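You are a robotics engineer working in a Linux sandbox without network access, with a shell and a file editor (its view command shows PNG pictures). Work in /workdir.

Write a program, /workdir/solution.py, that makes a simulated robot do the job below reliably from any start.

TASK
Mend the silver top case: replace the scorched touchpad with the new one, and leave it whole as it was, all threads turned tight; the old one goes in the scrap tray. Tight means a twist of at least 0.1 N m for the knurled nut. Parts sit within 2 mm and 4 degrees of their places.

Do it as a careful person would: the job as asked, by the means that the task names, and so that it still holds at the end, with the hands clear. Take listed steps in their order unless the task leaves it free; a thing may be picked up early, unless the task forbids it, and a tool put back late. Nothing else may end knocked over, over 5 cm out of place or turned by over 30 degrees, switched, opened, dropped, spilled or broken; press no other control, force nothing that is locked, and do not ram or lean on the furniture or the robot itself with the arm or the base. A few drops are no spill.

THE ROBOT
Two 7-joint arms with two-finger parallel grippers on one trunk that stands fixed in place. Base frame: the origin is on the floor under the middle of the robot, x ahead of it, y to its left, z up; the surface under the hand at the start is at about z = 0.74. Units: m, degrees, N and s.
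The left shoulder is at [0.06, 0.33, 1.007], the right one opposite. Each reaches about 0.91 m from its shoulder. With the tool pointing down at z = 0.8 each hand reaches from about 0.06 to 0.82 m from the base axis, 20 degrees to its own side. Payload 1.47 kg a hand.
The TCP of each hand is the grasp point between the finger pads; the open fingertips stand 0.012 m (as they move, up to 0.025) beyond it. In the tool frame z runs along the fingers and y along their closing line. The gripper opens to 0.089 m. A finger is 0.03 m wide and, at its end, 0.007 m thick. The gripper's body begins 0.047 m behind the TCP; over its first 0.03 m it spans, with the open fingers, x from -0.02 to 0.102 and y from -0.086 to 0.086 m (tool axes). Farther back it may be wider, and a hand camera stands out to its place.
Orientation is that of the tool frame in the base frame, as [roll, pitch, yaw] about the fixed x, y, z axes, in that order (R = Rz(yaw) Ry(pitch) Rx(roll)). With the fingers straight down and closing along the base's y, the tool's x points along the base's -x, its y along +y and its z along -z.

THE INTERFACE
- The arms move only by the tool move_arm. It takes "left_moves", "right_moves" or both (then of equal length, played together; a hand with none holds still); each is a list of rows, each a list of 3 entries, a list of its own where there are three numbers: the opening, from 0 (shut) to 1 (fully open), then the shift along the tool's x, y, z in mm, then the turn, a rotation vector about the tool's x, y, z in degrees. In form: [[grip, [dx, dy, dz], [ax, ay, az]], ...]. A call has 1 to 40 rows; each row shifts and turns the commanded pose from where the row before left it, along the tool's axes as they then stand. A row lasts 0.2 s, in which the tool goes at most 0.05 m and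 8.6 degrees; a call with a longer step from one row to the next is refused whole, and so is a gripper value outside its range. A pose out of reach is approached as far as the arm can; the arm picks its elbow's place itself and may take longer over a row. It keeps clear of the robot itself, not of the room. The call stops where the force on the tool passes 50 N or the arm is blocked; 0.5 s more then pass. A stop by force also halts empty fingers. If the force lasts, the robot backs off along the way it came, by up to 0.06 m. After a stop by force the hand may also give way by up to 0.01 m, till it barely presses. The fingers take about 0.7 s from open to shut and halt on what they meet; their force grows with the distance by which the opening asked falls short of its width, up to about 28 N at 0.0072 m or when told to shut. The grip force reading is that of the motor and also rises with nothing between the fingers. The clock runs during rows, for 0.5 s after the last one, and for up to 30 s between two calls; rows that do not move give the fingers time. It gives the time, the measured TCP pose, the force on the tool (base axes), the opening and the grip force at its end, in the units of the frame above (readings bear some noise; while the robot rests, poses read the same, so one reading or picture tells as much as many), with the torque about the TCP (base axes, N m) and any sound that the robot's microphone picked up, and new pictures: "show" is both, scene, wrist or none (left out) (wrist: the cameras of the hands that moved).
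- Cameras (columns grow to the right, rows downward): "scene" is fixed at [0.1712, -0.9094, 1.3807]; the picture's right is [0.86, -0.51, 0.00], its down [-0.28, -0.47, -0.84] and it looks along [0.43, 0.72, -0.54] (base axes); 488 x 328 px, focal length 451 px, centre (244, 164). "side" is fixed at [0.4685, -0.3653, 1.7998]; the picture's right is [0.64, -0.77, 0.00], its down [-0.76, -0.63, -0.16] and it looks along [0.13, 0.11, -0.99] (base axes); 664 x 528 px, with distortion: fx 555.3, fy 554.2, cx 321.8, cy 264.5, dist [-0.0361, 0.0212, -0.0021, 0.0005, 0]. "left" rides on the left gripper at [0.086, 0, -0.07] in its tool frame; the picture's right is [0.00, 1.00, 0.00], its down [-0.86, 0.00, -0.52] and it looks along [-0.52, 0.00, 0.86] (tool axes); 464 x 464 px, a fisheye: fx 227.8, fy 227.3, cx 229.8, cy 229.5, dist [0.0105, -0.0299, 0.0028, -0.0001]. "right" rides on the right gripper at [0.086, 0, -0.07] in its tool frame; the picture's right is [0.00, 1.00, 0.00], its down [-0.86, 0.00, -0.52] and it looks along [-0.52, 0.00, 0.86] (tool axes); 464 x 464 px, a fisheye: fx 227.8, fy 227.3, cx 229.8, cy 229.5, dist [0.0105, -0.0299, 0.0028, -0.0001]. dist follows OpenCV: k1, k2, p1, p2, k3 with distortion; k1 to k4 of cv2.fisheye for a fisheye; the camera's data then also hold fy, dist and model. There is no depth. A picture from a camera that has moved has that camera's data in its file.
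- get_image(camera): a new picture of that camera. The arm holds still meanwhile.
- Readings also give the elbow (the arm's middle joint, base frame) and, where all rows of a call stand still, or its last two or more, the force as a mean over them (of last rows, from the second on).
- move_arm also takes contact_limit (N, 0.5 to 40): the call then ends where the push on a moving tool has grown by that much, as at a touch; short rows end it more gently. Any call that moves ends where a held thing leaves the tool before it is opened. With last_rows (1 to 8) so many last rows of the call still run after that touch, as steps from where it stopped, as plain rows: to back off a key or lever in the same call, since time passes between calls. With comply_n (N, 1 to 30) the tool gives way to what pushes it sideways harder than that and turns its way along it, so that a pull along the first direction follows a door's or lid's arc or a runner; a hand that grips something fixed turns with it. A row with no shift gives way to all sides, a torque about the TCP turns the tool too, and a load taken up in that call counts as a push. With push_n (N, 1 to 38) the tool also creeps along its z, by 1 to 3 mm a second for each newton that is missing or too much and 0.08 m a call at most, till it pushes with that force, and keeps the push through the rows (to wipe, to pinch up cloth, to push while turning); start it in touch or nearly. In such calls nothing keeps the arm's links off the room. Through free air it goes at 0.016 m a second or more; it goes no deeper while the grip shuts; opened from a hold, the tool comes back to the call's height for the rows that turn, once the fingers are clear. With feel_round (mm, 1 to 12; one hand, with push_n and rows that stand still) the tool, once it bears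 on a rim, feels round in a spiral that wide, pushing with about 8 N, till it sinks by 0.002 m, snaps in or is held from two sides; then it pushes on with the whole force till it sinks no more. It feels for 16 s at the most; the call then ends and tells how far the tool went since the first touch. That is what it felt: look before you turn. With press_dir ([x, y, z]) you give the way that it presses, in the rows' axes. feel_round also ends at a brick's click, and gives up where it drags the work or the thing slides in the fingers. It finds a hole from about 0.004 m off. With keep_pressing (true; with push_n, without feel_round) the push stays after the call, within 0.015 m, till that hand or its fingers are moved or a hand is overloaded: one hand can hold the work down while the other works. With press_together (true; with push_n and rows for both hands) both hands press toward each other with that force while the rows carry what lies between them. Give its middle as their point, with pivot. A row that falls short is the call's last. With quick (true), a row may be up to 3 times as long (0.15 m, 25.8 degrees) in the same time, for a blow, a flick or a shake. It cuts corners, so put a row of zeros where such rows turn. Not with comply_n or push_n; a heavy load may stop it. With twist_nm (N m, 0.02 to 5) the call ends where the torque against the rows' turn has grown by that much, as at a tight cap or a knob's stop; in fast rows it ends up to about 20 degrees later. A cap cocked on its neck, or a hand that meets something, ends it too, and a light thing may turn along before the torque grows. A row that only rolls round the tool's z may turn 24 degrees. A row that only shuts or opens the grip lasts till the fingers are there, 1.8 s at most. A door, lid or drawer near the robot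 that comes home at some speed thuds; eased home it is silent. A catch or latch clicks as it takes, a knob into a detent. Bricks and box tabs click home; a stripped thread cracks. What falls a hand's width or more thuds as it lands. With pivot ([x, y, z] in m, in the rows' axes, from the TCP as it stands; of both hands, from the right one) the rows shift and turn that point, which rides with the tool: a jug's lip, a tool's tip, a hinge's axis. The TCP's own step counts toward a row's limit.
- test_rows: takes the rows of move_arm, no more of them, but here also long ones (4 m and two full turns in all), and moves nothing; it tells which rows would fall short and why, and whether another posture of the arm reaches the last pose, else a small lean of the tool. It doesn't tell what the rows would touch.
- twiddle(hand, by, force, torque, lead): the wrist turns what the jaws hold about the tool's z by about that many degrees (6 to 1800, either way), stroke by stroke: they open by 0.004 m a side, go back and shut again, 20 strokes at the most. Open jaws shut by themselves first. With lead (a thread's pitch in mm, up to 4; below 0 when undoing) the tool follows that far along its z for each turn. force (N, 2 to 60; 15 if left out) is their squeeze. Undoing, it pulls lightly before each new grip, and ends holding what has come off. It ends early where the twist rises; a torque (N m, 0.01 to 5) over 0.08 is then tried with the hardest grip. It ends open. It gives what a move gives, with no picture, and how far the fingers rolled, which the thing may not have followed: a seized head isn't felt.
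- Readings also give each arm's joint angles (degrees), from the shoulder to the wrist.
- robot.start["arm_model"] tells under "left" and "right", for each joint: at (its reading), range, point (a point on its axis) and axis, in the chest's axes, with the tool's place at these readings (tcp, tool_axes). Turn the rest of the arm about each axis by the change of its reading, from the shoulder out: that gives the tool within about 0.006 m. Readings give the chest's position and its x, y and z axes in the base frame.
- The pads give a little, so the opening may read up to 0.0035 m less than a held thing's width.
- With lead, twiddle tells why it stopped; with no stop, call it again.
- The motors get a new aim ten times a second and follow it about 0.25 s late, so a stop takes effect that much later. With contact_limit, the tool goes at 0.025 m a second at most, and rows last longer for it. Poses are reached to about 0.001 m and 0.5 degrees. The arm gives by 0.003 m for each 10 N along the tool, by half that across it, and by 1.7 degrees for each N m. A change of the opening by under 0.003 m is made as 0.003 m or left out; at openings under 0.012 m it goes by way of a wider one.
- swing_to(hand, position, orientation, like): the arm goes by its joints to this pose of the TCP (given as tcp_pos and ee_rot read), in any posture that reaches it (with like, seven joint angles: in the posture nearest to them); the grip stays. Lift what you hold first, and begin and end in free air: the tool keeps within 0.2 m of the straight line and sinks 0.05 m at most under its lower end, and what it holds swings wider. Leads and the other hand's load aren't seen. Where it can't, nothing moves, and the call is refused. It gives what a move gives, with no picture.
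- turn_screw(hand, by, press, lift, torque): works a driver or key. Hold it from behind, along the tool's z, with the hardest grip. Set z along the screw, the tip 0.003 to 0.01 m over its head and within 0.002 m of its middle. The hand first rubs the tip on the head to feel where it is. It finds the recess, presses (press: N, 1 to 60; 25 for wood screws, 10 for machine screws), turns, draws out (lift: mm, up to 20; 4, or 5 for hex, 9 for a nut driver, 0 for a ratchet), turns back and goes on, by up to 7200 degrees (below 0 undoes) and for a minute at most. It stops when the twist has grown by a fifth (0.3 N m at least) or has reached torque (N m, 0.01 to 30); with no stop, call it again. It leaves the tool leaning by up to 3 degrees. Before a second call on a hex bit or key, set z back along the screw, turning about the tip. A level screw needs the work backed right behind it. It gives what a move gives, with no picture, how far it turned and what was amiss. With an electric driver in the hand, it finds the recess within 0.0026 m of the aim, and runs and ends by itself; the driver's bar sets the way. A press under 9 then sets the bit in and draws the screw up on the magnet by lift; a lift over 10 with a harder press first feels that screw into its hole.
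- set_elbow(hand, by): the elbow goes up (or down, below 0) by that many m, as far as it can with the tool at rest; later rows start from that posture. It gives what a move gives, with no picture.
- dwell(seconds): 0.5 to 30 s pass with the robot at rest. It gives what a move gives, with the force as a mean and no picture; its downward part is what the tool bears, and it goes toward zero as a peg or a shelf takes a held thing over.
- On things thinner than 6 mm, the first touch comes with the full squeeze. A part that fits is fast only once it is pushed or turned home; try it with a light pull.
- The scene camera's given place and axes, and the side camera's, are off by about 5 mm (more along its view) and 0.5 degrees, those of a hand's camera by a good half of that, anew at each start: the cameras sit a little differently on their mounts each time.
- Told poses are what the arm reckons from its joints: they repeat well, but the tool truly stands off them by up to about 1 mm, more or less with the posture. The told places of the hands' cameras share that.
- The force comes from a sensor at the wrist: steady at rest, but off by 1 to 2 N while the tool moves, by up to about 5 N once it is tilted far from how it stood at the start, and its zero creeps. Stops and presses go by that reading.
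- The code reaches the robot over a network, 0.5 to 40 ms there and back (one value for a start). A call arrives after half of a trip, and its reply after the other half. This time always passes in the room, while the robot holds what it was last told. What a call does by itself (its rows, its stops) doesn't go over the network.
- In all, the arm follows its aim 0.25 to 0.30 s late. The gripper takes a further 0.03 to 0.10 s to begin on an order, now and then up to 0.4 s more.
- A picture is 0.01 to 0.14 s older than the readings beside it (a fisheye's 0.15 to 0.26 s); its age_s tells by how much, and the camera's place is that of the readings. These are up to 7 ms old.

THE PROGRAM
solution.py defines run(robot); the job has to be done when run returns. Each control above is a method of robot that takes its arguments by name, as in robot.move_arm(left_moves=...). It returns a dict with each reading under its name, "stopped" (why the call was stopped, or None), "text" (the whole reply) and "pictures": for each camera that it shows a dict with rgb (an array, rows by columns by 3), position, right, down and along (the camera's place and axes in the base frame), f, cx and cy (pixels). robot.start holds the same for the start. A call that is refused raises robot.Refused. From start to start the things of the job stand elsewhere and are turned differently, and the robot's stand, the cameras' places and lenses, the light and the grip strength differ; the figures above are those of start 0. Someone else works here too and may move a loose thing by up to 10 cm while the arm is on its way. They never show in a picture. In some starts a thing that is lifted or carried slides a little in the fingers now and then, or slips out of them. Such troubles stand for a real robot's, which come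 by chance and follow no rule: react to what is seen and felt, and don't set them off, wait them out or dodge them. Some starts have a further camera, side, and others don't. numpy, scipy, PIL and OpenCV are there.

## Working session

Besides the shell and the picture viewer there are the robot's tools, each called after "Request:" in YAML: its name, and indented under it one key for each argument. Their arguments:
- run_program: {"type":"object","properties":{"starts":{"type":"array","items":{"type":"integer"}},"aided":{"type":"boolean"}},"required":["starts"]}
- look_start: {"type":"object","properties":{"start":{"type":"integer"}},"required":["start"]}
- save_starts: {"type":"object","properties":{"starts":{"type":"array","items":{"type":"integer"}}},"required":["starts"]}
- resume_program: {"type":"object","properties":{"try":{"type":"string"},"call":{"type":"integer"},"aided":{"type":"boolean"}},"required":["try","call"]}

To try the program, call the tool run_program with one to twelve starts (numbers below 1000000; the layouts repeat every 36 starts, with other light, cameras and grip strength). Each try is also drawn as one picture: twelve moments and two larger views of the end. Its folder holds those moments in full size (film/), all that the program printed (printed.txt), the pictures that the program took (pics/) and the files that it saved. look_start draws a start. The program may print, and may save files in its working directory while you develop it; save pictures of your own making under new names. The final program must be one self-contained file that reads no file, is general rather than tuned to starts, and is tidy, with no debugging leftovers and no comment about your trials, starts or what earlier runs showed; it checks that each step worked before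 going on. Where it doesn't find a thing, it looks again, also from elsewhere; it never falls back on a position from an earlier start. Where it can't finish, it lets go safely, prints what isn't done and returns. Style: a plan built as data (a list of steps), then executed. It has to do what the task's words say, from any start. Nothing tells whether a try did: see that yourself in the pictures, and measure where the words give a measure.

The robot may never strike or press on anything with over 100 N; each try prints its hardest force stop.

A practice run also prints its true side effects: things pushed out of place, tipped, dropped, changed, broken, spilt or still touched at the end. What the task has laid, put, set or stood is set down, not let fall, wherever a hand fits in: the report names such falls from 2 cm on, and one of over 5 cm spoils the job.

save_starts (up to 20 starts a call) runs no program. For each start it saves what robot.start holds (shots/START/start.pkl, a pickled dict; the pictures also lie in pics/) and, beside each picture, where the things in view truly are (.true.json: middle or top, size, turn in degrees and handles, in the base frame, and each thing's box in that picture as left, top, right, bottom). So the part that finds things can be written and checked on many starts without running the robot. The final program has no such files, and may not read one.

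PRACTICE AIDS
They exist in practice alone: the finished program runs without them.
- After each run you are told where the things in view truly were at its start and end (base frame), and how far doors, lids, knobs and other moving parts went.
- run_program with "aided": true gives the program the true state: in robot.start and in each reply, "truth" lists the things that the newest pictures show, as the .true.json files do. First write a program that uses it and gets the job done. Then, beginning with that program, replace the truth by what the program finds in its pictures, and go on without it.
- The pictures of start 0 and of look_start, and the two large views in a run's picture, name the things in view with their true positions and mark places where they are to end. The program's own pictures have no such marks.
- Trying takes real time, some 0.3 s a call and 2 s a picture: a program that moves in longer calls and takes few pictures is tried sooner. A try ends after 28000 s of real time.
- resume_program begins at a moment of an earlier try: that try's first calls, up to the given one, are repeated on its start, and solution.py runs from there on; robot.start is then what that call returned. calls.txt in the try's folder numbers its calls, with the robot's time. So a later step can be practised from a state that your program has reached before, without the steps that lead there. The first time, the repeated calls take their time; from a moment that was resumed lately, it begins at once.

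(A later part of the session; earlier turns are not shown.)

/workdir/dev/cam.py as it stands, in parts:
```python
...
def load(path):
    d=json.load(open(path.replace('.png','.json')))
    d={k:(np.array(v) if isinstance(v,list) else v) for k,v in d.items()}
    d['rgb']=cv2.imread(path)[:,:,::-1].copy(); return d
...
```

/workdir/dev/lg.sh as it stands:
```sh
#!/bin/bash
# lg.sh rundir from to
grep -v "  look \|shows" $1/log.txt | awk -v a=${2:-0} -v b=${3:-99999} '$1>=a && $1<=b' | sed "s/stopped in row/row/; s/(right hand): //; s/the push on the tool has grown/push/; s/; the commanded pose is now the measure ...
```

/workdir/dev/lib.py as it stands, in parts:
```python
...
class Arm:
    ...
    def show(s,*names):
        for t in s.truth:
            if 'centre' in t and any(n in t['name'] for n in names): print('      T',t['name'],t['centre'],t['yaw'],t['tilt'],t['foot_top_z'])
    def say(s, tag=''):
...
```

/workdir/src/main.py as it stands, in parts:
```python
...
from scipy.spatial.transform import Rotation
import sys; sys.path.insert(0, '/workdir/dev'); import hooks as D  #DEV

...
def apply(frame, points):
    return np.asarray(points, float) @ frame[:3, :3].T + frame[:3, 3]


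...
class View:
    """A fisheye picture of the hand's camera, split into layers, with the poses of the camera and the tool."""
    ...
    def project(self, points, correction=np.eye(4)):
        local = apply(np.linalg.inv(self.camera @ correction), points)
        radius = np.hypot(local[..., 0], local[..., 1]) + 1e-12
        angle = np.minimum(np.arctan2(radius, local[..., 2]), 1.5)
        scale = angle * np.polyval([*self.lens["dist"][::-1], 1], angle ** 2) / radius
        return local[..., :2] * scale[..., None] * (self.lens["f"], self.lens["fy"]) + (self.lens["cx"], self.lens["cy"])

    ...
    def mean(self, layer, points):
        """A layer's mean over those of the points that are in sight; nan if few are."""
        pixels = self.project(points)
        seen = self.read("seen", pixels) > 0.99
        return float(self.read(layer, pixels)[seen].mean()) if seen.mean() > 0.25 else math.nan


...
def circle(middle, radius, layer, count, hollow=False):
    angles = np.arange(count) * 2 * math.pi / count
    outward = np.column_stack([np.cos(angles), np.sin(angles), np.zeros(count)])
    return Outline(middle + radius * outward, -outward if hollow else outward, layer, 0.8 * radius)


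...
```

View /workdir/runs/015_start4/film.png

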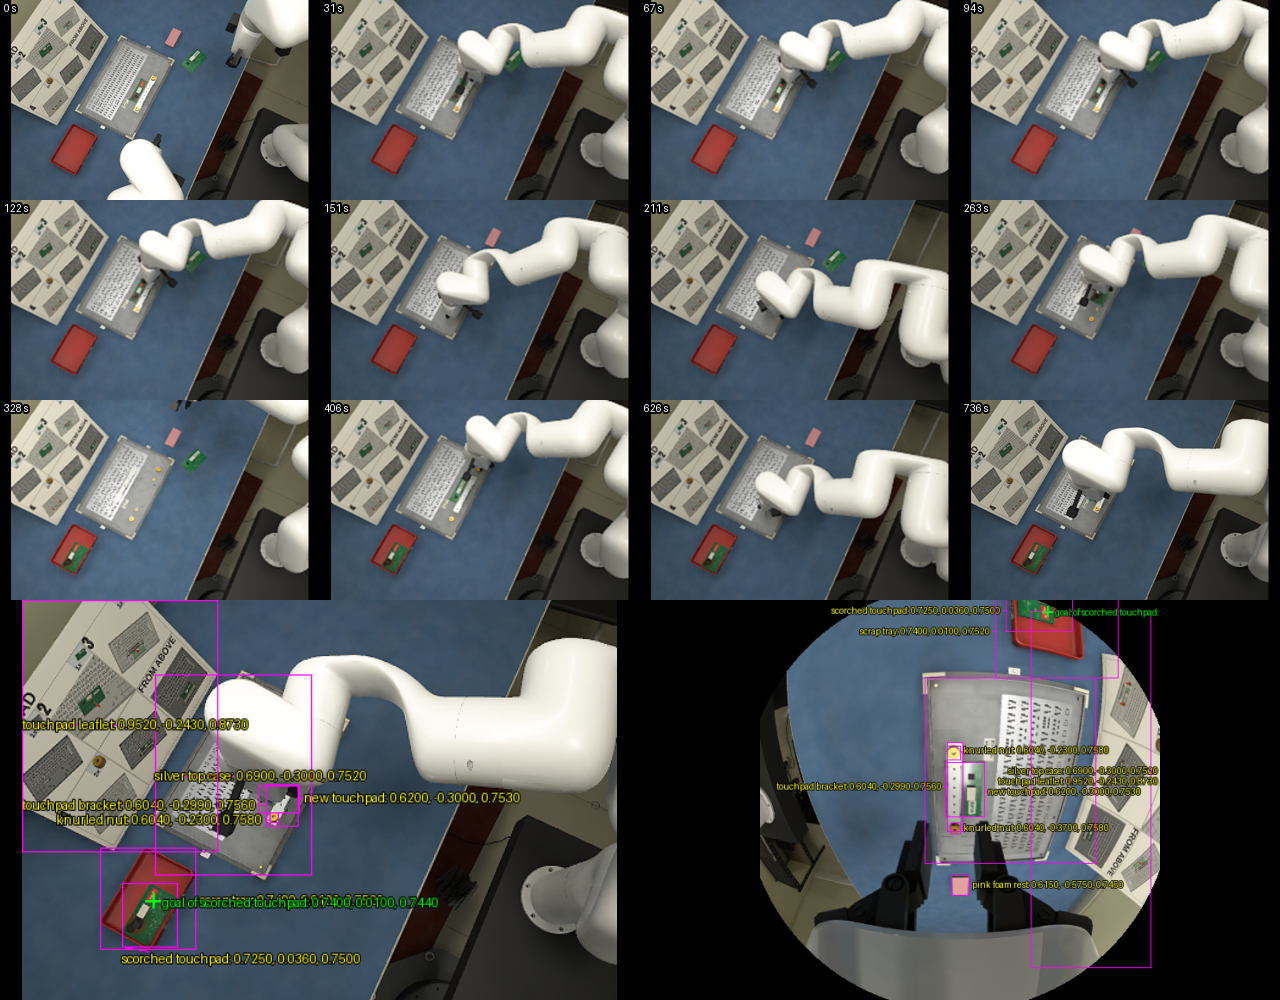

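```bash
cd /workdir; ls -l --time-style=full-iso runs/015_start4 | awk '{print $7,$9}' | sed -n '2,12p;60,70p'; ls -l --time-style=full-iso runs/015_start4/pics | awk '{print $7,$9}' | sed -n '2,200p' | awk 'NR%12==0'; head -5 runs/015_start4/calls.txt | cut -c1-200; dev/lg.sh runs/015_start2 235 9999 150 | grep -v "is_at\|collar"; grep calib runs/015_start2/log.txt
```

```text
00:00:00.000000000 calls.txt
06:00:54.836557066 film
00:00:00.000000000 film.png
06:00:24.072555768 log.txt
06:00:24.024710688 pics
06:00:25.593810580 printed.txt
05:37:52.797223285 solution.py
05:38:07.581848950 v001.pkl
05:38:12.038812318 v002.pkl
05:38:19.142778729 v003.pkl
05:38:24.618026225 v004.pkl
05:49:59.940511089 v052.pkl
05:50:04.225712334 v053.pkl
05:50:08.128529789 v054.pkl
05:50:13.333216008 v055.pkl
05:50:24.813432509 v056.pkl
05:50:28.890461445 v057.pkl
05:50:34.144530886 v058.pkl
05:50:42.451730915 v059.pkl
05:50:47.278458077 v060.pkl
05:54:22.047678722 v061.pkl
05:54:26.968625142 v062.pkl
00:00:00.000000000 008_right.png
00:00:00.000000000 035_right.png
00:00:00.000000000 181_right.png
00:00:00.000000000 213_right.png
00:00:00.000000000 250_right.png
00:00:00.000000000 272_right.png
00:00:00.000000000 300_right.png
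00:00:00.000000000 323_right.png
00:00:00.000000000 347_right.png
00:00:00.000000000 375_right.png
00:00:00.000000000 432_right.png
00:00:00.000000000 455_right.png
00:00:00.000000000 495_right.png
1 3.2 s move_arm
2 10.4 s move_arm
3 11.4 s dwell
4 11.4 s get_image
5 13.1 s move_arm
 238.8 mv 13 {cl 2.0} F [ 0.4 -0.1 0.1] T [0.0, 0.03, 0.01] w 0.022 z 0.7797 j7 -75.6 row 6 the force on the tool changed by as much as was asked; the
 239.7 STEP 5 take off the bracket 1
 246.5 FOUND bracket [592.78 -249.52 750.29 -0.37 0.00 -0.36] in case [88.23 0.14 2.92 -0.37 0.00 -0.15] [([0.592, -0.25, 0.755], -90.0, 0)]
 246.5 STEP 6 put the scorched touchpad in the scrap tray 0
 255.9 FOUND scorched touchpad [521.04 -249.09 747.17 -0.08 -0.30 -0.28] in case [16.49 0.30 -0.20 -0.08 -0.30 -0.07] [([0.521, -0.25, 0.753], -90.0, 
 255.9 in tray [[-149.0, -361.0, 7.0], [-148.0, -261.0, 7.0], [-91.0, -362.0, 7.0], [-90.0, -262.0, 7.0]]
 261.1 mv 6 {cl 8} F [0.1 0. 0.2] T [0.0, 0.0, 0.0] w 0.0 z 0.7939 j7 -73.4 row 6 LEFT
 261.1 TROUBLE put the scorched touchpad in the scrap tray the part slipped out of the fingers
 263.2 STEP 6 put the scorched touchpad in the scrap tray 1
 275.2 FOUND scorched touchpad [523.13 -249.39 748.68 -0.15 -3.73 -0.55] in case [18.59 0.01 1.30 -0.15 -3.73 -0.33] [([0.522, -0.25, 0.755], -91.0, 3
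 275.2 in tray [[-146.0, -360.0, 7.0], [-145.0, -260.0, 6.0], [-88.0, -361.0, 10.0], [-87.0, -261.0, 10.0]]
 287.0 TROUBLE put the scorched touchpad in the scrap tray the part slipped out of the fingers
 288.9 STEP 6 put the scorched touchpad in the scrap tray 2
 296.6 FOUND scorched touchpad [628.89 61.50 744.96 -0.07 -0.67 0.29] in case [123.17 311.30 -2.41 -0.07 -0.67 0.51] [([0.629, 0.06, 0.75], -90.0, 0)]
 296.6 in tray [[-41.0, -49.0, 4.0], [-42.0, 51.0, 4.0], [17.0, -49.0, 5.0], [16.0, 51.0, 5.0]]
 296.6 STEP 7 fit the new touchpad 0
 303.2 case [505.24 -249.25 747.38 0.00 0.00 0.00] 0.14014214594072705
 312.2 FOUND new touchpad [439.50 -544.18 747.16 0.99 -11.04 36.64] in case [-65.76 -294.92 -0.22 0.99 -11.04 36.64] [([0.438, -0.545, 0.753], -53.0, 
 323.8 held new touchpad in case [15.95 -0.76 5.41 -0.02 0.12 -0.17] slid [0.12 0.95 0.17 -0.05 0.00 -0.13] [1.]
 325.6 held new touchpad in case [15.95 0.82 5.33 -0.04 0.12 -0.18] slid [-0.01 -0.01 -0.01 -0.00 -0.00 -0.03] [1.]
 327.4 held new touchpad in case [15.75 -0.86 5.18 -0.02 0.10 -0.24] slid [-0.01 -0.03 -0.08 0.04 0.00 -0.05] [1.]
 329.2 held new touchpad in case [15.98 0.62 5.94 0.09 -0.27 0.30] slid [0.03 -0.03 0.15 -0.24 0.00 0.03] [1.]
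 331.6 mv 9 {cl 2.0} F [-0.5 0. 0.9] T [-0.03, -0.08, 0.0] w 0.014 z 0.7808 j7 -77.2 row 5 the force on the tool changed by as much as was asked; the 
 332.6 held new touchpad in case [16.53 -0.10 2.45 0.35 0.07 0.12] slid [-0.14 0.14 -0.42 0.64 -0.00 -0.16] [1.]
 335.4 held new touchpad in case [16.25 0.35 5.42 -0.03 -0.23 -0.46] slid [0.05 0.06 0.01 -0.03 -0.00 -0.08] [1.]
 337.2 held new touchpad in case [15.26 -0.52 5.17 -0.22 0.13 0.03] slid [-0.02 0.05 0.03 0.12 -0.00 -0.01] [1.]
 339.0 held new touchpad in case [16.19 0.26 5.97 0.31 0.06 0.10] slid [0.01 -0.12 -0.06 -0.17 -0.00 0.07] [1.]
 340.8 held new touchpad in case [16.07 0.17 5.94 -0.00 -0.26 0.07] slid [0.01 0.07 0.07 0.07 -0.00 -0.04] [1.]
 342.6 mv 9 {cl 2.0} F [-0.9 -0.3 0.2] T [0.03, -0.07, -0.01] w 0.014 z 0.7799 j7 -76.4 row 6 the force on the tool changed by as much as was asked; t
 343.6 held new touchpad in case [16.21 0.42 1.57 0.19 -0.22 0.01] slid [-0.00 0.08 -0.10 0.22 -0.00 -0.01] [1.]
 346.4 held new touchpad in case [17.06 -0.60 6.12 -0.50 0.09 0.09] slid [0.01 -0.11 0.13 -0.40 -0.00 0.02] [1.]
 348.2 held new touchpad in case [16.23 -0.01 5.47 0.29 0.04 0.10] slid [-0.01 -0.00 -0.10 0.10 -0.00 0.01] [1.]
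 350.1 held new touchpad in case [16.07 0.55 5.43 -0.09 0.05 -0.23] slid [-0.01 -0.02 0.06 -0.06 -0.00 -0.04] [1.]
 352.0 held new touchpad in case [16.98 -0.03 4.99 0.15 0.04 -0.23] slid [0.01 0.15 -0.05 0.26 -0.00 0.01] [1.]
 354.7 mv 9 {cl 2.0} F [-0.6 0. 0.1] T [0.05, -0.01, -0.02] w 0.014 z 0.7799 j7 -76.8 row 7 the force on the tool changed by as much as was asked; the
 355.7 held new touchpad in case [15.71 -0.13 1.59 -0.01 0.07 0.18] slid [0.02 -0.07 0.06 -0.14 -0.00 -0.04] [1.]
 356.7 STEP 7 fit the new touchpad 1
 362.2 FOUND new touchpad [520.83 -248.97 747.25 0.05 -0.55 -0.34] in case [15.60 0.29 -0.13 0.05 -0.55 -0.34] [([0.52, -0.25, 0.753], -90.0, 0)]
 362.2 STEP 8 fit the bracket 0
 368.7 case [505.13 -249.39 747.38 0.00 0.00 0.06] 0.1400753604616077
 374.6 FOUND bracket [592.80 -249.40 750.64 -0.03 0.00 -0.39] in case [87.67 -0.09 3.27 -0.03 0.00 -0.45] [([0.592, -0.25, 0.755], -90.0, 0)]
 381.7 held bracket in case [-0.38 -0.54 13.32 -0.21 -0.06 0.11] slid [0.10 -0.88 -0.25 0.27 0.00 -0.07] [1. 1. 1. 1. 1. 1.]
 383.6 held bracket in case [0.36 0.53 14.89 0.50 -0.10 0.07] slid [-0.01 -0.01 -0.03 0.02 0.00 -0.03] [1. 1. 1. 1. 1. 1.]
 385.4 held bracket in case [-0.02 -0.63 14.31 -0.28 -0.06 -0.46] slid [0.00 -0.01 -0.01 -0.05 0.00 -0.03] [1. 1. 1. 1. 1. 1.]
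 387.3 held bracket in case [0.58 -0.01 15.08 -0.34 -0.05 0.03] slid [0.00 -0.03 -0.06 -0.03 0.00 0.00] [1. 1. 1. 1. 1. 1.]
 391.4 mv 14 {cl 2.0} F [-0.1 -0.1 0.3] T [-0.03, -0.05, 0.02] w 0.022 z 0.7803 j7 -80.1 row 14 the force on the tool changed by as much as was asked;
 392.4 held bracket in case [-0.37 0.34 4.05 0.26 -0.09 -0.03] slid [-0.01 0.04 0.07 0.01 0.00 -0.07] [1. 1. 1. 1. 1. 1.]
 393.4 STEP 8 fit the bracket 1
 398.6 FOUND bracket [504.83 -249.36 750.81 -0.30 -0.00 0.04] in case [-0.30 0.03 3.44 -0.30 -0.00 -0.02] [([0.504, -0.25, 0.756], -90.0, 0)]
 398.6 STEP 9 tighten the right nut 0
 404.0 FOUND right nut [505.02 -364.60 746.95 -0.00 0.00 0.06] in case [-0.23 -115.21 -0.42 -0.00 0.00 -0.00] [([0.505, -0.135, 0.752], 131.0, 0), ([0
 411.4 held right nut in case [-0.06 -69.85 14.29 0.06 0.23 0.09] slid [0.01 -0.21 -0.00 0.00 0.00 -0.00] [0.54 1. ]
 413.4 mv 9 {cl 2.0} F [-0.4 -0.1 0.3] T [0.02, -0.06, 0.0] w 0.018 z 0.7861 j7 -86.4 row 7 the force on the tool changed by as much as was asked; the
 413.4 nut touch [-0.39 -70.07 10.22 0.10 0.20 0.04]
 414.5 mv 3 {} F [-2.6 -0.3 5. ] T [0.04, -0.03, -0.01] w 0.018 z 0.7861 j7 -86.4 
 414.5 nut press [-0.39 -69.97 10.22 0.10 0.20 0.04] [-2.6, -0.3, 5.0]
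 417.3 mv 11 {} F [-3.5 -1. 3.8] T [0.0, -0.06, 0.02] w 0.018 z 0.7854 j7 143.4 
 417.3 nut roll [-0.42 -70.04 9.52 0.27 -0.02 118.84] [-3.5, -1.0, 3.8]
 418.6 STEP 9 tighten the right nut 1
 429.6 FOUND right nut [505.06 -319.18 756.94 -0.00 0.00 0.06] in case [-0.14 -69.79 9.56 -0.00 0.00 -0.00] [([0.505, -0.135, 0.752], 131.0, 0), ([0.5
 523.1 twiddle the twist at the wrist rose to the torque asked for fingers rolled: 671.0 | strokes: 6 | stopped: the twist at the wrist rose to the to
 532.5 FOUND right nut [504.17 -319.13 752.64 0.00 -0.00 0.06] in case [-1.03 -69.73 5.26 0.00 -0.00 -0.00] [([0.503, -0.135, 0.752], 131.0, 0), ([0.5
 532.5 STEP 10 tighten the left nut 0
 537.7 FOUND left nut [503.71 -134.20 747.44 -0.00 0.00 0.06] in case [-1.30 115.19 0.06 -0.00 0.00 -0.00] [([0.503, -0.135, 0.752], 131.0, 0), ([0.50
 544.9 held left nut in case [-0.23 70.21 14.44 -0.10 -0.01 -0.22] slid [-0.16 -0.19 -0.00 0.00 0.00 -0.00] [0.64 1. ]
 546.7 held left nut in case [-0.23 70.32 14.43 -0.10 -0.00 -0.22] slid [0.01 0.11 -0.00 0.00 -0.00 -0.00] [0.55 1. ]
 548.5 held left nut in case [0.49 69.73 14.22 -0.09 0.01 0.28] slid [0.10 -0.01 -0.00 0.00 0.00 -0.00] [0.64 1. ]
 550.3 held left nut in case [0.60 69.73 15.14 -0.10 -0.01 0.29] slid [-0.05 0.03 -0.00 0.00 -0.00 -0.00] [0.55 1. ]
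 552.4 mv 9 {cl 2.0} F [-0.1 -0.4 0.3] T [0.06, -0.03, 0.02] w 0.0176 z 0.7888 j7 -73.5 row 4 the force on the tool changed by as much as was asked; t
 552.4 nut touch [-0.01 70.09 12.93 0.30 0.30 -0.26]
 553.5 mv 3 {} F [-2. -0.8 4.7] T [0.01, 0.01, 0.02] w 0.0176 z 0.7887 j7 -73.6 
 553.5 nut press [0.04 70.09 12.83 0.30 0.40 -0.26] [-2.0, -0.8, 4.7]
 556.1 nut roll [-0.52 70.05 10.13 0.01 -0.28 130.84] [-1.8, -1.4, -2.3]
 557.0 STEP 10 tighten the left nut 1
 567.7 FOUND left nut [504.87 -178.73 756.87 0.00 0.00 0.06] in case [-0.19 70.66 9.49 0.00 0.00 -0.00] [([0.504, -0.179, 0.762], -96.0, 0), ([0.504, 
 600.9 mv 1 {} F [-3. -2.8 0.5] T [-0.03, -0.01, 0.01] w 0.0176 z 0.7828 j7 155.1 
 610.7 mv 1 {} F [-3.3 -2.8 0.1] T [0.01, 0.04, 0.0] w 0.018 z 0.782 j7 156.0 
 657.1 twiddle None fingers rolled: 720.0 | strokes: 5 [504.50 -179.30 780.60 -21.93 178.58 -0.94]
 678.7 twiddle the twist at the wrist rose to the torque asked for fingers rolled: 27.0 | strokes: 2 | stopped: the twist at the wrist rose to the tor
 685.2 FOUND left nut [504.79 -178.94 753.06 0.00 -0.00 0.06] in case [-0.27 70.45 5.69 0.00 -0.00 -0.00] [([0.504, -0.18, 0.758], 82.0, 0), ([0.504, 
 685.2 STEP 11 take the hand away 0
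  10.3 STEP 2 calibrate the camera 0
  37.4    calib [ 0.53  2.36 -2.37 -0.13 -0.05  0.2  -0.3  -0.44 -0.   -0.    0.   -0.19] [504.54 -249.33 751.38 -0.00 0.00 -0.22] 0.7473751476072029 [1.015 0.991 0.995] [np.float64(0.3), np.float64(0.32), np.float64(0.35), np.float64(0.44), np.float64(0.47)]
```

```bash
cd /workdir; cat > dev/dv.py <<'E'
import sys; sys.path.insert(0,'/workdir/dev'); sys.path.insert(0,'/workdir/src')
from off import sheet, pickle, glob
import main as V
from main import *
import hooks
from hooks import six
hooks.log=lambda *a:None
def lv(run,n):
    f=f'/workdir/runs/{run}/v{n:03d}.pkl'; d=pickle.load(open(f,'rb')); v=View(d['pic'],d['camera'],d['tool'],d['w'],d['gains']); v.d=d; v.name=f'{run} {n}'; return v
def truth(v,key): return [(t['centre'],t['yaw'],t['tilt'],t['foot_top_z']) for t in v.d['truth'] or [] if 'centre' in t and key in t['name']]
def draw(v,items=(),sc=1,crop=None,at=None):
    im=cv2.resize(np.ascontiguousarray(v.lens['rgb'][:,:,::-1]),None,fx=sc,fy=sc,interpolation=cv2.INTER_CUBIC); allp=[]
    for outlines,T in items:
        for o in outlines:
            for p in v.project(apply(T,o.points)):
                allp.append(p); cv2.circle(im,tuple(((p+0.5)*sc*16-8).round().astype(int).tolist()),14,(255,0,255),-1,cv2.LINE_AA,4)
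    if crop:
        c=np.clip(v.project(np.array(at)) if at is not None else np.mean(allp,0) if allp else np.array([230,200]),crop/2,464-crop/2); x,y=((c-crop/2)*sc).astype(int); im=im[y:y+int(crop*sc),x:x+int(crop*sc)].copy()
    cv2.putText(im,v.name,(4,14),0,0.45,(0,255,255),1); return im
E
awk '$1>=251 && $1<=320' runs/015_start4/log.txt | grep "look\|shows" | cut -c1-130;  awk '$1>=402 && $1<=428' runs/015_start4/log.txt | grep "look\|shows" | cut -c1-130; grep "shows.*nut" runs/015_start*/log.txt | sed 's/.*\] \[/[/' | tr '\n' ' '
```

```text
 251.6      look 19 j7 -82.1
 251.6       shows bracket [692.64 -300.78 750.06 0.51 -0.00 -0.40] [1. 1. 1. 1. 1. 1.]
 255.6      look 20 j7 26.2
 260.3      look 21 j7 -83.8
 260.3       shows scorched touchpad [619.04 -298.98 746.67 0.00 -0.96 -0.13] [0.88 1.  ]
 264.2      look 22 j7 -79.3
 264.2       shows scorched touchpad [619.06 -299.06 746.53 0.01 -0.66 -0.09] [1. 1.]
 285.5      look 23 j7 20.7
 289.6      look 24 j7 -60.2
 289.6       shows scorched touchpad [740.17 10.28 744.21 0.45 0.41 -0.31] [1. 1.]
 292.7      look 25 j7 -58.7
 292.7       shows scorched touchpad [740.15 10.28 744.16 0.39 -0.08 -0.29] [0. 0.]
 292.7       shows scorched touchpad [740.34 -0.94 709.02 13.89 5.43 4.72] [0.1  0.28]
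 299.3      look 26 j7 20.3
 303.5      look 27 j7 -60.7
 303.5       shows scorched touchpad [724.09 36.38 744.11 0.50 -0.09 -0.59] [0.98 0.82]
 303.5       shows scorched touchpad [723.93 1.26 743.14 3.78 7.62 -0.21] [0.47 0.41]
 306.5      look 28 j7 -56.1
 306.5       shows scorched touchpad [724.02 36.32 744.03 0.41 0.68 -0.60] [0.73 1.  ]
 311.6      look 29 j7 -97.1
 314.9      look 30 j7 -81.7
 402.1      look 53 j7 -82.1
 402.1       shows bracket [603.54 -299.12 750.47 -0.23 0.00 -0.06] [1. 1. 1. 1. 1. 1.]
 404.6      look 54 j7 -100.1
 404.6       shows right nut [603.65 -413.83 746.76 -0.00 0.00 0.00] [1. 1.]
 407.4      look 55 j7 -92.8
 407.4       shows right nut [603.56 -413.89 746.30 -0.00 0.00 0.04] [0.88 1.  ]
 414.8      look 56 j7 -87.3
 416.6      look 57 j7 -87.3
 418.5      look 58 j7 -87.8
 423.9      look 59 j7 -95.6
 423.9       shows right nut [603.37 -369.13 757.06 -0.00 0.00 -0.00] [1. 1.]
 426.7      look 60 j7 -88.1
 426.7       shows right nut [603.36 -369.19 756.74 0.00 0.00 0.04] [0.79 1.  ]
[1. 1.] [0.71 1.  ] [1. 1.] [1.   0.92] [1. 1.] [1. 1.] [1. 1.] [1. 1.] [1. 1.] [0.96 1.  ] [1. 1.] [0.79 1.  ] [1. 1.] [0.79 1.  ] [1. 1.] [1. 1.] [1. 1.] [1. 1.] [1. 1.] [1. 1.] [1. 1.] [0.75 1.  ] [1. 1.] [0.92 1.  ] [1. 1.] [1. 1.] [1. 1.] [1. 1.] [1. 1.] [0.88 1.  ] [1. 1.] [0.79 1.  ] [1. 1.] [0.79 1.  ] [1. 1.] [1. 1.] [1. 1.] [1. 1.] [1. 1.] [1. 1.] [1. 1.] [1. 1.] [1. 1.] [1. 1.] 
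```

```bash
cd /workdir && ls && ls runs | tail -20 && wc -l src/main.py && sed -n 1,330p src/main.py
```

```text
__pycache__
all_truth.txt
dev
pics
runs
shots
solution.py
src
start0
009_start0
010_start0
010_start15
010_start17
010_start3
010_start4
010_start7
010_start8
010_start9
011_start0
011_start4
011_start7
012_start4
013_start4
014_start12
014_start13
014_start2
014_start8
015_start2
015_start4
1022 src/main.py
"""Replaces the scorched touchpad of the silver top case with the new one.

The right hand does the work and sees with its own camera. Parts are found by their colours and then
measured by fitting their outlines to the picture. Every step begins by looking, so a step that goes
wrong is simply done again from whatever state it left behind.
"""
import math
from dataclasses import dataclass
from typing import Callable

import cv2
import numpy as np
from scipy.spatial.transform import Rotation
import sys; sys.path.insert(0, '/workdir/dev'); import hooks as D  #DEV

MM = 0.001


class Trouble(Exception):
    """Something went wrong that another attempt may mend."""


# ------------------------------------------------------------------ poses (4 x 4; m and degrees)

def mm(*values):
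    return np.array(values, float) * MM


def pose(xyz=(0, 0, 0), turn=(0, 0, 0)):
    """A pose from a shift and a rotation vector."""
    out = np.eye(4)
    out[:3, :3] = Rotation.from_rotvec(np.array(turn, float), degrees=True).as_matrix()
    out[:3, 3] = xyz
    return out


def level(xyz=(0, 0, 0), heading=0.0):
    return pose(xyz, (0, 0, heading))


def downward(xyz=(0, 0, 0), heading=0.0):
    """The tool pointing down. At heading 0 it closes along y and has its camera toward -x."""
    return level(xyz, heading) @ np.diag([-1.0, 1.0, -1.0, 1.0])


def raised(frame, height):
    return pose((0, 0, height)) @ frame


def apply(frame, points):
    return np.asarray(points, float) @ frame[:3, :3].T + frame[:3, 3]


def between(a, b):
    """Pose b as seen from pose a."""
    return np.linalg.inv(a) @ b


def place_of(frame):
    return frame[:3, 3]


def turn_of(frame):
    return Rotation.from_matrix(frame[:3, :3]).as_rotvec(degrees=True)


def heading_of(frame):
    return math.degrees(math.atan2(-frame[0, 1], frame[1, 1]))


def tilt_of(frame):
    return math.degrees(math.acos(min(abs(frame[2, 2]), 1.0)))


def apart(a, b):
    """The level distance between two poses."""
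    return float(np.linalg.norm((place_of(a) - place_of(b))[:2]))


def wrap(angle, period=360.0):
    return (angle + period / 2) % period - period / 2


# ------------------------------------------------------------------ the hand

FULL_OPENING = 0.0888
SHOULDER = np.array([0.06, -0.33, 1.007])
WRIST_LIMIT = 155.0


def finger_reach(opening):
    """How far the fingertips stand beyond the TCP."""
    return MM * float(np.interp(opening / MM, [0, 12, 26, 34, 45, 58, 70, 89],
                                [24.4, 25.2, 25.2, 24.8, 23.9, 21.6, 18.9, 12.4]))


def in_reach(tool):
    shoulder = apply(np.linalg.inv(tool), SHOULDER)
    return math.hypot(math.hypot(*shoulder[:2]) - 0.076, shoulder[2] + 0.247) < 0.636


def leaned_into_reach(tool):
    """The tool pose, leaned outward about the fingertips no more than the arm needs to get there and above."""
    tips = pose(apply(tool, (0, 0, finger_reach(0))))
    axis = np.cross(place_of(tool) - SHOULDER, (0, 0, 1))
    for lean in range(31):
        leaned = tips @ pose(turn=lean * axis / np.linalg.norm(axis)) @ between(tips, tool)
        if in_reach(leaned) and in_reach(raised(leaned, 0.035)):
            return leaned
    raise Trouble("the place is out of reach")


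class Hand:
    """One arm and its gripper. Keeps track of the commanded pose, from which the robot's rows count."""

    def __init__(self, robot, side):
        self.robot, self.side, self.reply = robot, side, robot.start
        self.aim = self.pose
        self.opening = self.width
        self.held_width = 0.0

    def read(self, name):
        return self.reply[f"{self.side}_{name}"]

    @property
    def pose(self):
        out = pose(self.read("tcp_pos"))
        out[:3, :3] = Rotation.from_euler("xyz", self.read("ee_rot"), degrees=True).as_matrix()
        return out

    @property
    def width(self):
        return self.read("width")

    @property
    def wrist(self):
        return self.read("joint angles")[6]

    def wrist_at(self, target):
        """About where the last joint will stand at the target."""
        bearings = [math.degrees(math.atan2(*(place_of(p) - SHOULDER)[1::-1])) for p in (self.aim, target)]
        return wrap(self.wrist + 1.2 * (bearings[1] - bearings[0]) - heading_of(target) + heading_of(self.aim))

    def play(self, steps, **guards):
        """Runs steps, each a pose relative to the one before. Tells whether a guard ended them."""
        grip = min(self.opening / FULL_OPENING, 1.0)
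        for first in range(0, len(steps), 40):
            batch = steps[first:first + 40]
            rows = [[grip, (place_of(step) / MM).tolist(), turn_of(step).tolist()] for step in batch]
            self.reply = self.robot.move_arm(**{f"{self.side}_moves": rows}, **guards)
            for step in batch:
                self.aim = self.aim @ step
            miss = between(self.aim, self.pose)
            D.moved(self, rows, guards, miss)  #DEV
            short = np.linalg.norm(place_of(miss)) > 5 * MM or np.linalg.norm(turn_of(miss)) > 3
            stopped = self.reply["stopped"]
            if stopped or short:
                self.aim = self.pose
            if self.width < self.held_width - 4 * MM:
                self.held_width = 0.0
                raise Trouble("the part slipped out of the fingers")
            if stopped and guards:
                return True
            if stopped or short:
                raise Trouble(stopped or "the arm fell short of its aim")
        return False

    def move(self, target, stride=0.04, spin=None, **guards):
        """Goes straight to the target; spin is the turn about the vertical that it makes on the way."""
        start = self.aim
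        spin = wrap(heading_of(target) - heading_of(start)) if spin is None else spin
        shift = place_of(target) - place_of(start)
        lean = turn_of(target @ np.linalg.inv(level(heading=spin) @ start))
        count = math.ceil(max(np.linalg.norm(shift) / stride, (abs(spin) + np.linalg.norm(lean)) / 8.4, 1))
        path = [pose(place_of(start) + t * shift, t * lean) @ level(heading=t * spin) @ pose(turn=turn_of(start))
                for t in np.linspace(0, 1, count + 1)]
        return self.play([between(a, b) for a, b in zip(path, path[1:])], **guards)

    def travel(self, target, **guards):
        """Moves, turning that way round which keeps the last joint within its range."""
        unturned = pose(place_of(target), turn_of(self.aim))
        drift = wrap(self.wrist_at(unturned) - self.wrist)
        return self.move(target, spin=self.wrist + drift - self.wrist_at(target), **guards)

    def lift(self, height, **options):
        return self.move(raised(self.aim, height), **options)

    def feel_down(self, depth, force=2.0):
        """Sinks slowly; tells whether it touched."""
        return self.lift(-depth, stride=MM, contact_limit=force)

    def roll(self, angle, **guards):
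        """Turns about the tool's axis; a positive angle tightens a nut."""
        count = max(math.ceil(abs(angle) / 23.9), 1)
        return self.play([level(heading=angle / count)] * count, **guards)

    def jaws(self, opening):
        self.opening, self.held_width = opening, 0.0
        self.play([np.eye(4)])

    def grasp(self, width):
        """Shuts the fingers on something of that width."""
        self.jaws(0.0)
        if abs(self.width - width) > 2.5 * MM:
            raise Trouble(f"the fingers shut to {self.width / MM:.1f} mm, not {width / MM:.0f} mm")
        self.held_width = width

    def twist_tight(self, pitch, torque):
        """Tightens a nut by the robot's own strokes; tells whether the torque was reached."""
        self.held_width = 0.0
        self.reply = self.robot.twiddle(hand=self.side, by=720, lead=pitch / MM, force=20, torque=torque)
        self.aim, self.opening = self.pose, self.width
        D.log('twiddle', self.reply['stopped'], D.extra(self.reply), D.six(self.pose))  #DEV
        return "torque asked for" in (self.reply["stopped"] or "")

    def picture(self):
        self.reply = self.robot.dwell(seconds=0.5)
        D.shot = self.robot.get_image(camera=self.side); return D.shot["pictures"][self.side]  #DEV
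        return self.robot.get_image(camera=self.side)["pictures"][self.side]


# ------------------------------------------------------------------ pictures

def ramp(value, low, high):
    return np.clip((value - low) / (high - low), 0, 1)


def told_camera(picture):
    out = np.eye(4)
    out[:3] = np.column_stack([picture[key] for key in ("right", "down", "along", "position")])
    return out


class View:
    """A fisheye picture of the hand's camera, split into layers, with the poses of the camera and the tool."""

    def __init__(self, picture, camera, tool, opening, gains):
        self.lens, self.camera, self.tool = picture, camera, tool
        rgb = cv2.GaussianBlur((picture["rgb"] * gains).astype(np.float32), (0, 0), 0.7)
        r, g, b = cv2.split(rgb)
        top = rgb.max(axis=2) + 10
        self.layers = {
            "r": r, "g": g, "b": b,
            "light": (r + g + b) / 3,
            "green": g - (r + b) / 2,
            "gold": (r + g) / 2 - b,
            "is green": ramp((g - np.maximum(r, b)) / top, 0.03, 0.12),
            "is gold": ramp((g - b) / top, 0.15, 0.3) * ramp((r - g) / top, -0.08, -0.02),
            "is red": ramp((r - g) / top, 0.4, 0.5) * ramp((g - b) / top, 0.25, 0.15),
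            "seen": self.clear_of_gripper(r.shape, opening),
        }

    def clear_of_gripper(self, shape, opening):
        down, right = (np.indices(shape) - np.reshape([self.lens["cy"], self.lens["cx"]], (2, 1, 1))) / self.lens["f"]
        clear = ((np.hypot(right, down) < 1) & (down < 0.35)).astype(np.float32)
        tip = finger_reach(opening) + 1.5 * MM
        for side in (-1, 1):
            corners = [(x, side * (opening / 2 + y), z) for x in (-0.017, 0.017)
                       for z, thickness in ((tip, 0.009), (tip - 0.05, 0.016)) for y in (-1.5 * MM, thickness)]
            pixels = self.project(apply(self.tool, corners)).round().astype(np.int32)
            cv2.fillConvexPoly(clear, cv2.convexHull(pixels), 0)
        return clear

    def project(self, points, correction=np.eye(4)):
        local = apply(np.linalg.inv(self.camera @ correction), points)
        radius = np.hypot(local[..., 0], local[..., 1]) + 1e-12
        angle = np.minimum(np.arctan2(radius, local[..., 2]), 1.5)
        scale = angle * np.polyval([*self.lens["dist"][::-1], 1], angle ** 2) / radius
        return local[..., :2] * scale[..., None] * (self.lens["f"], self.lens["fy"]) + (self.lens["cx"], self.lens["cy"])

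    def read(self, layer, pixels):
        columns, rows = (np.atleast_2d(pixels[..., axis]).astype(np.float32) for axis in (0, 1))
        return cv2.remap(self.layers[layer], columns, rows, cv2.INTER_LINEAR).reshape(pixels.shape[:-1])

    def mean(self, layer, points):
        """A layer's mean over those of the points that are in sight; nan if few are."""
        pixels = self.project(points)
        seen = self.read("seen", pixels) > 0.99
        return float(self.read(layer, pixels)[seen].mean()) if seen.mean() > 0.25 else math.nan


class Overhead:
    """A view redrawn as seen from above, for a level square round a point."""

    def __init__(self, view, middle, half, step):
        self.view, self.step = view, step
        ticks = np.arange(-half, half, step)
        self.points = np.stack([*np.meshgrid(ticks, ticks), np.zeros((len(ticks),) * 2)], -1) + middle
        self.pixels = view.project(self.points)
        self.seen = self.layer("seen")

    def layer(self, name):
        return self.view.read(name, self.pixels)

    def peaks(self, response, least, spacing, count):
        size = 2 * round(spacing / self.step) + 1
        crests = (response >= cv2.dilate(response, np.ones((size, size), np.uint8))) & (response > least)
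        return sorted(zip(*np.nonzero(crests)), key=lambda cell: -response[cell])[:count]

    def shapes(self, layer, half_x, half_y, least, rounded=False):
        """Level poses at which a box or a disc is filled with a colour that ends at its outline, the best first."""
        margin = 0.4 * half_x
        cells = math.ceil((math.hypot(half_x, half_y) + margin) / self.step)
        x, y = np.meshgrid(*[np.arange(-cells, cells + 1) * self.step] * 2)
        colour = (self.layer(layer) - 0.2) * self.seen
        headings, responses = [0] if rounded else range(-90, 90, 5), []
        for angle in np.radians(headings):
            u, v = x * math.cos(angle) + y * math.sin(angle), y * math.cos(angle) - x * math.sin(angle)
            beyond = np.hypot(u, v) - half_x if rounded else np.maximum(np.abs(u) - half_x, np.abs(v) - half_y)
            inner, rim = beyond < 0, (beyond >= 0) & (beyond < margin)
            responses.append(cv2.filter2D(colour, -1, ((1.0 * inner - rim) / inner.sum()).astype(np.float32)))
        best, which = np.max(responses, 0), np.argmax(responses, 0)
        return [level(self.points[cell], headings[which[cell]]) for cell in self.peaks(best, least, half_x, 6)]


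# ------------------------------------------------------------------ fitting outlines

# How far a fit may plausibly move a part: mm along its x, y, z and degrees about them.
FREE = (20, 20, 20, 15, 15, 15)
UNROLLED = (20, 20, 20, 15, 0, 15)
UPRIGHT = (20, 20, 20, 0, 0, 0)
SLIDING = (20, 20, 0, 0, 0, 0)
FIXED = (0, 0, 0, 0, 0, 0)


@dataclass
class Outline:
    """Points on an edge of a part, each with the direction in which a layer of the picture falls off."""
    points: np.ndarray
    falling: np.ndarray
```

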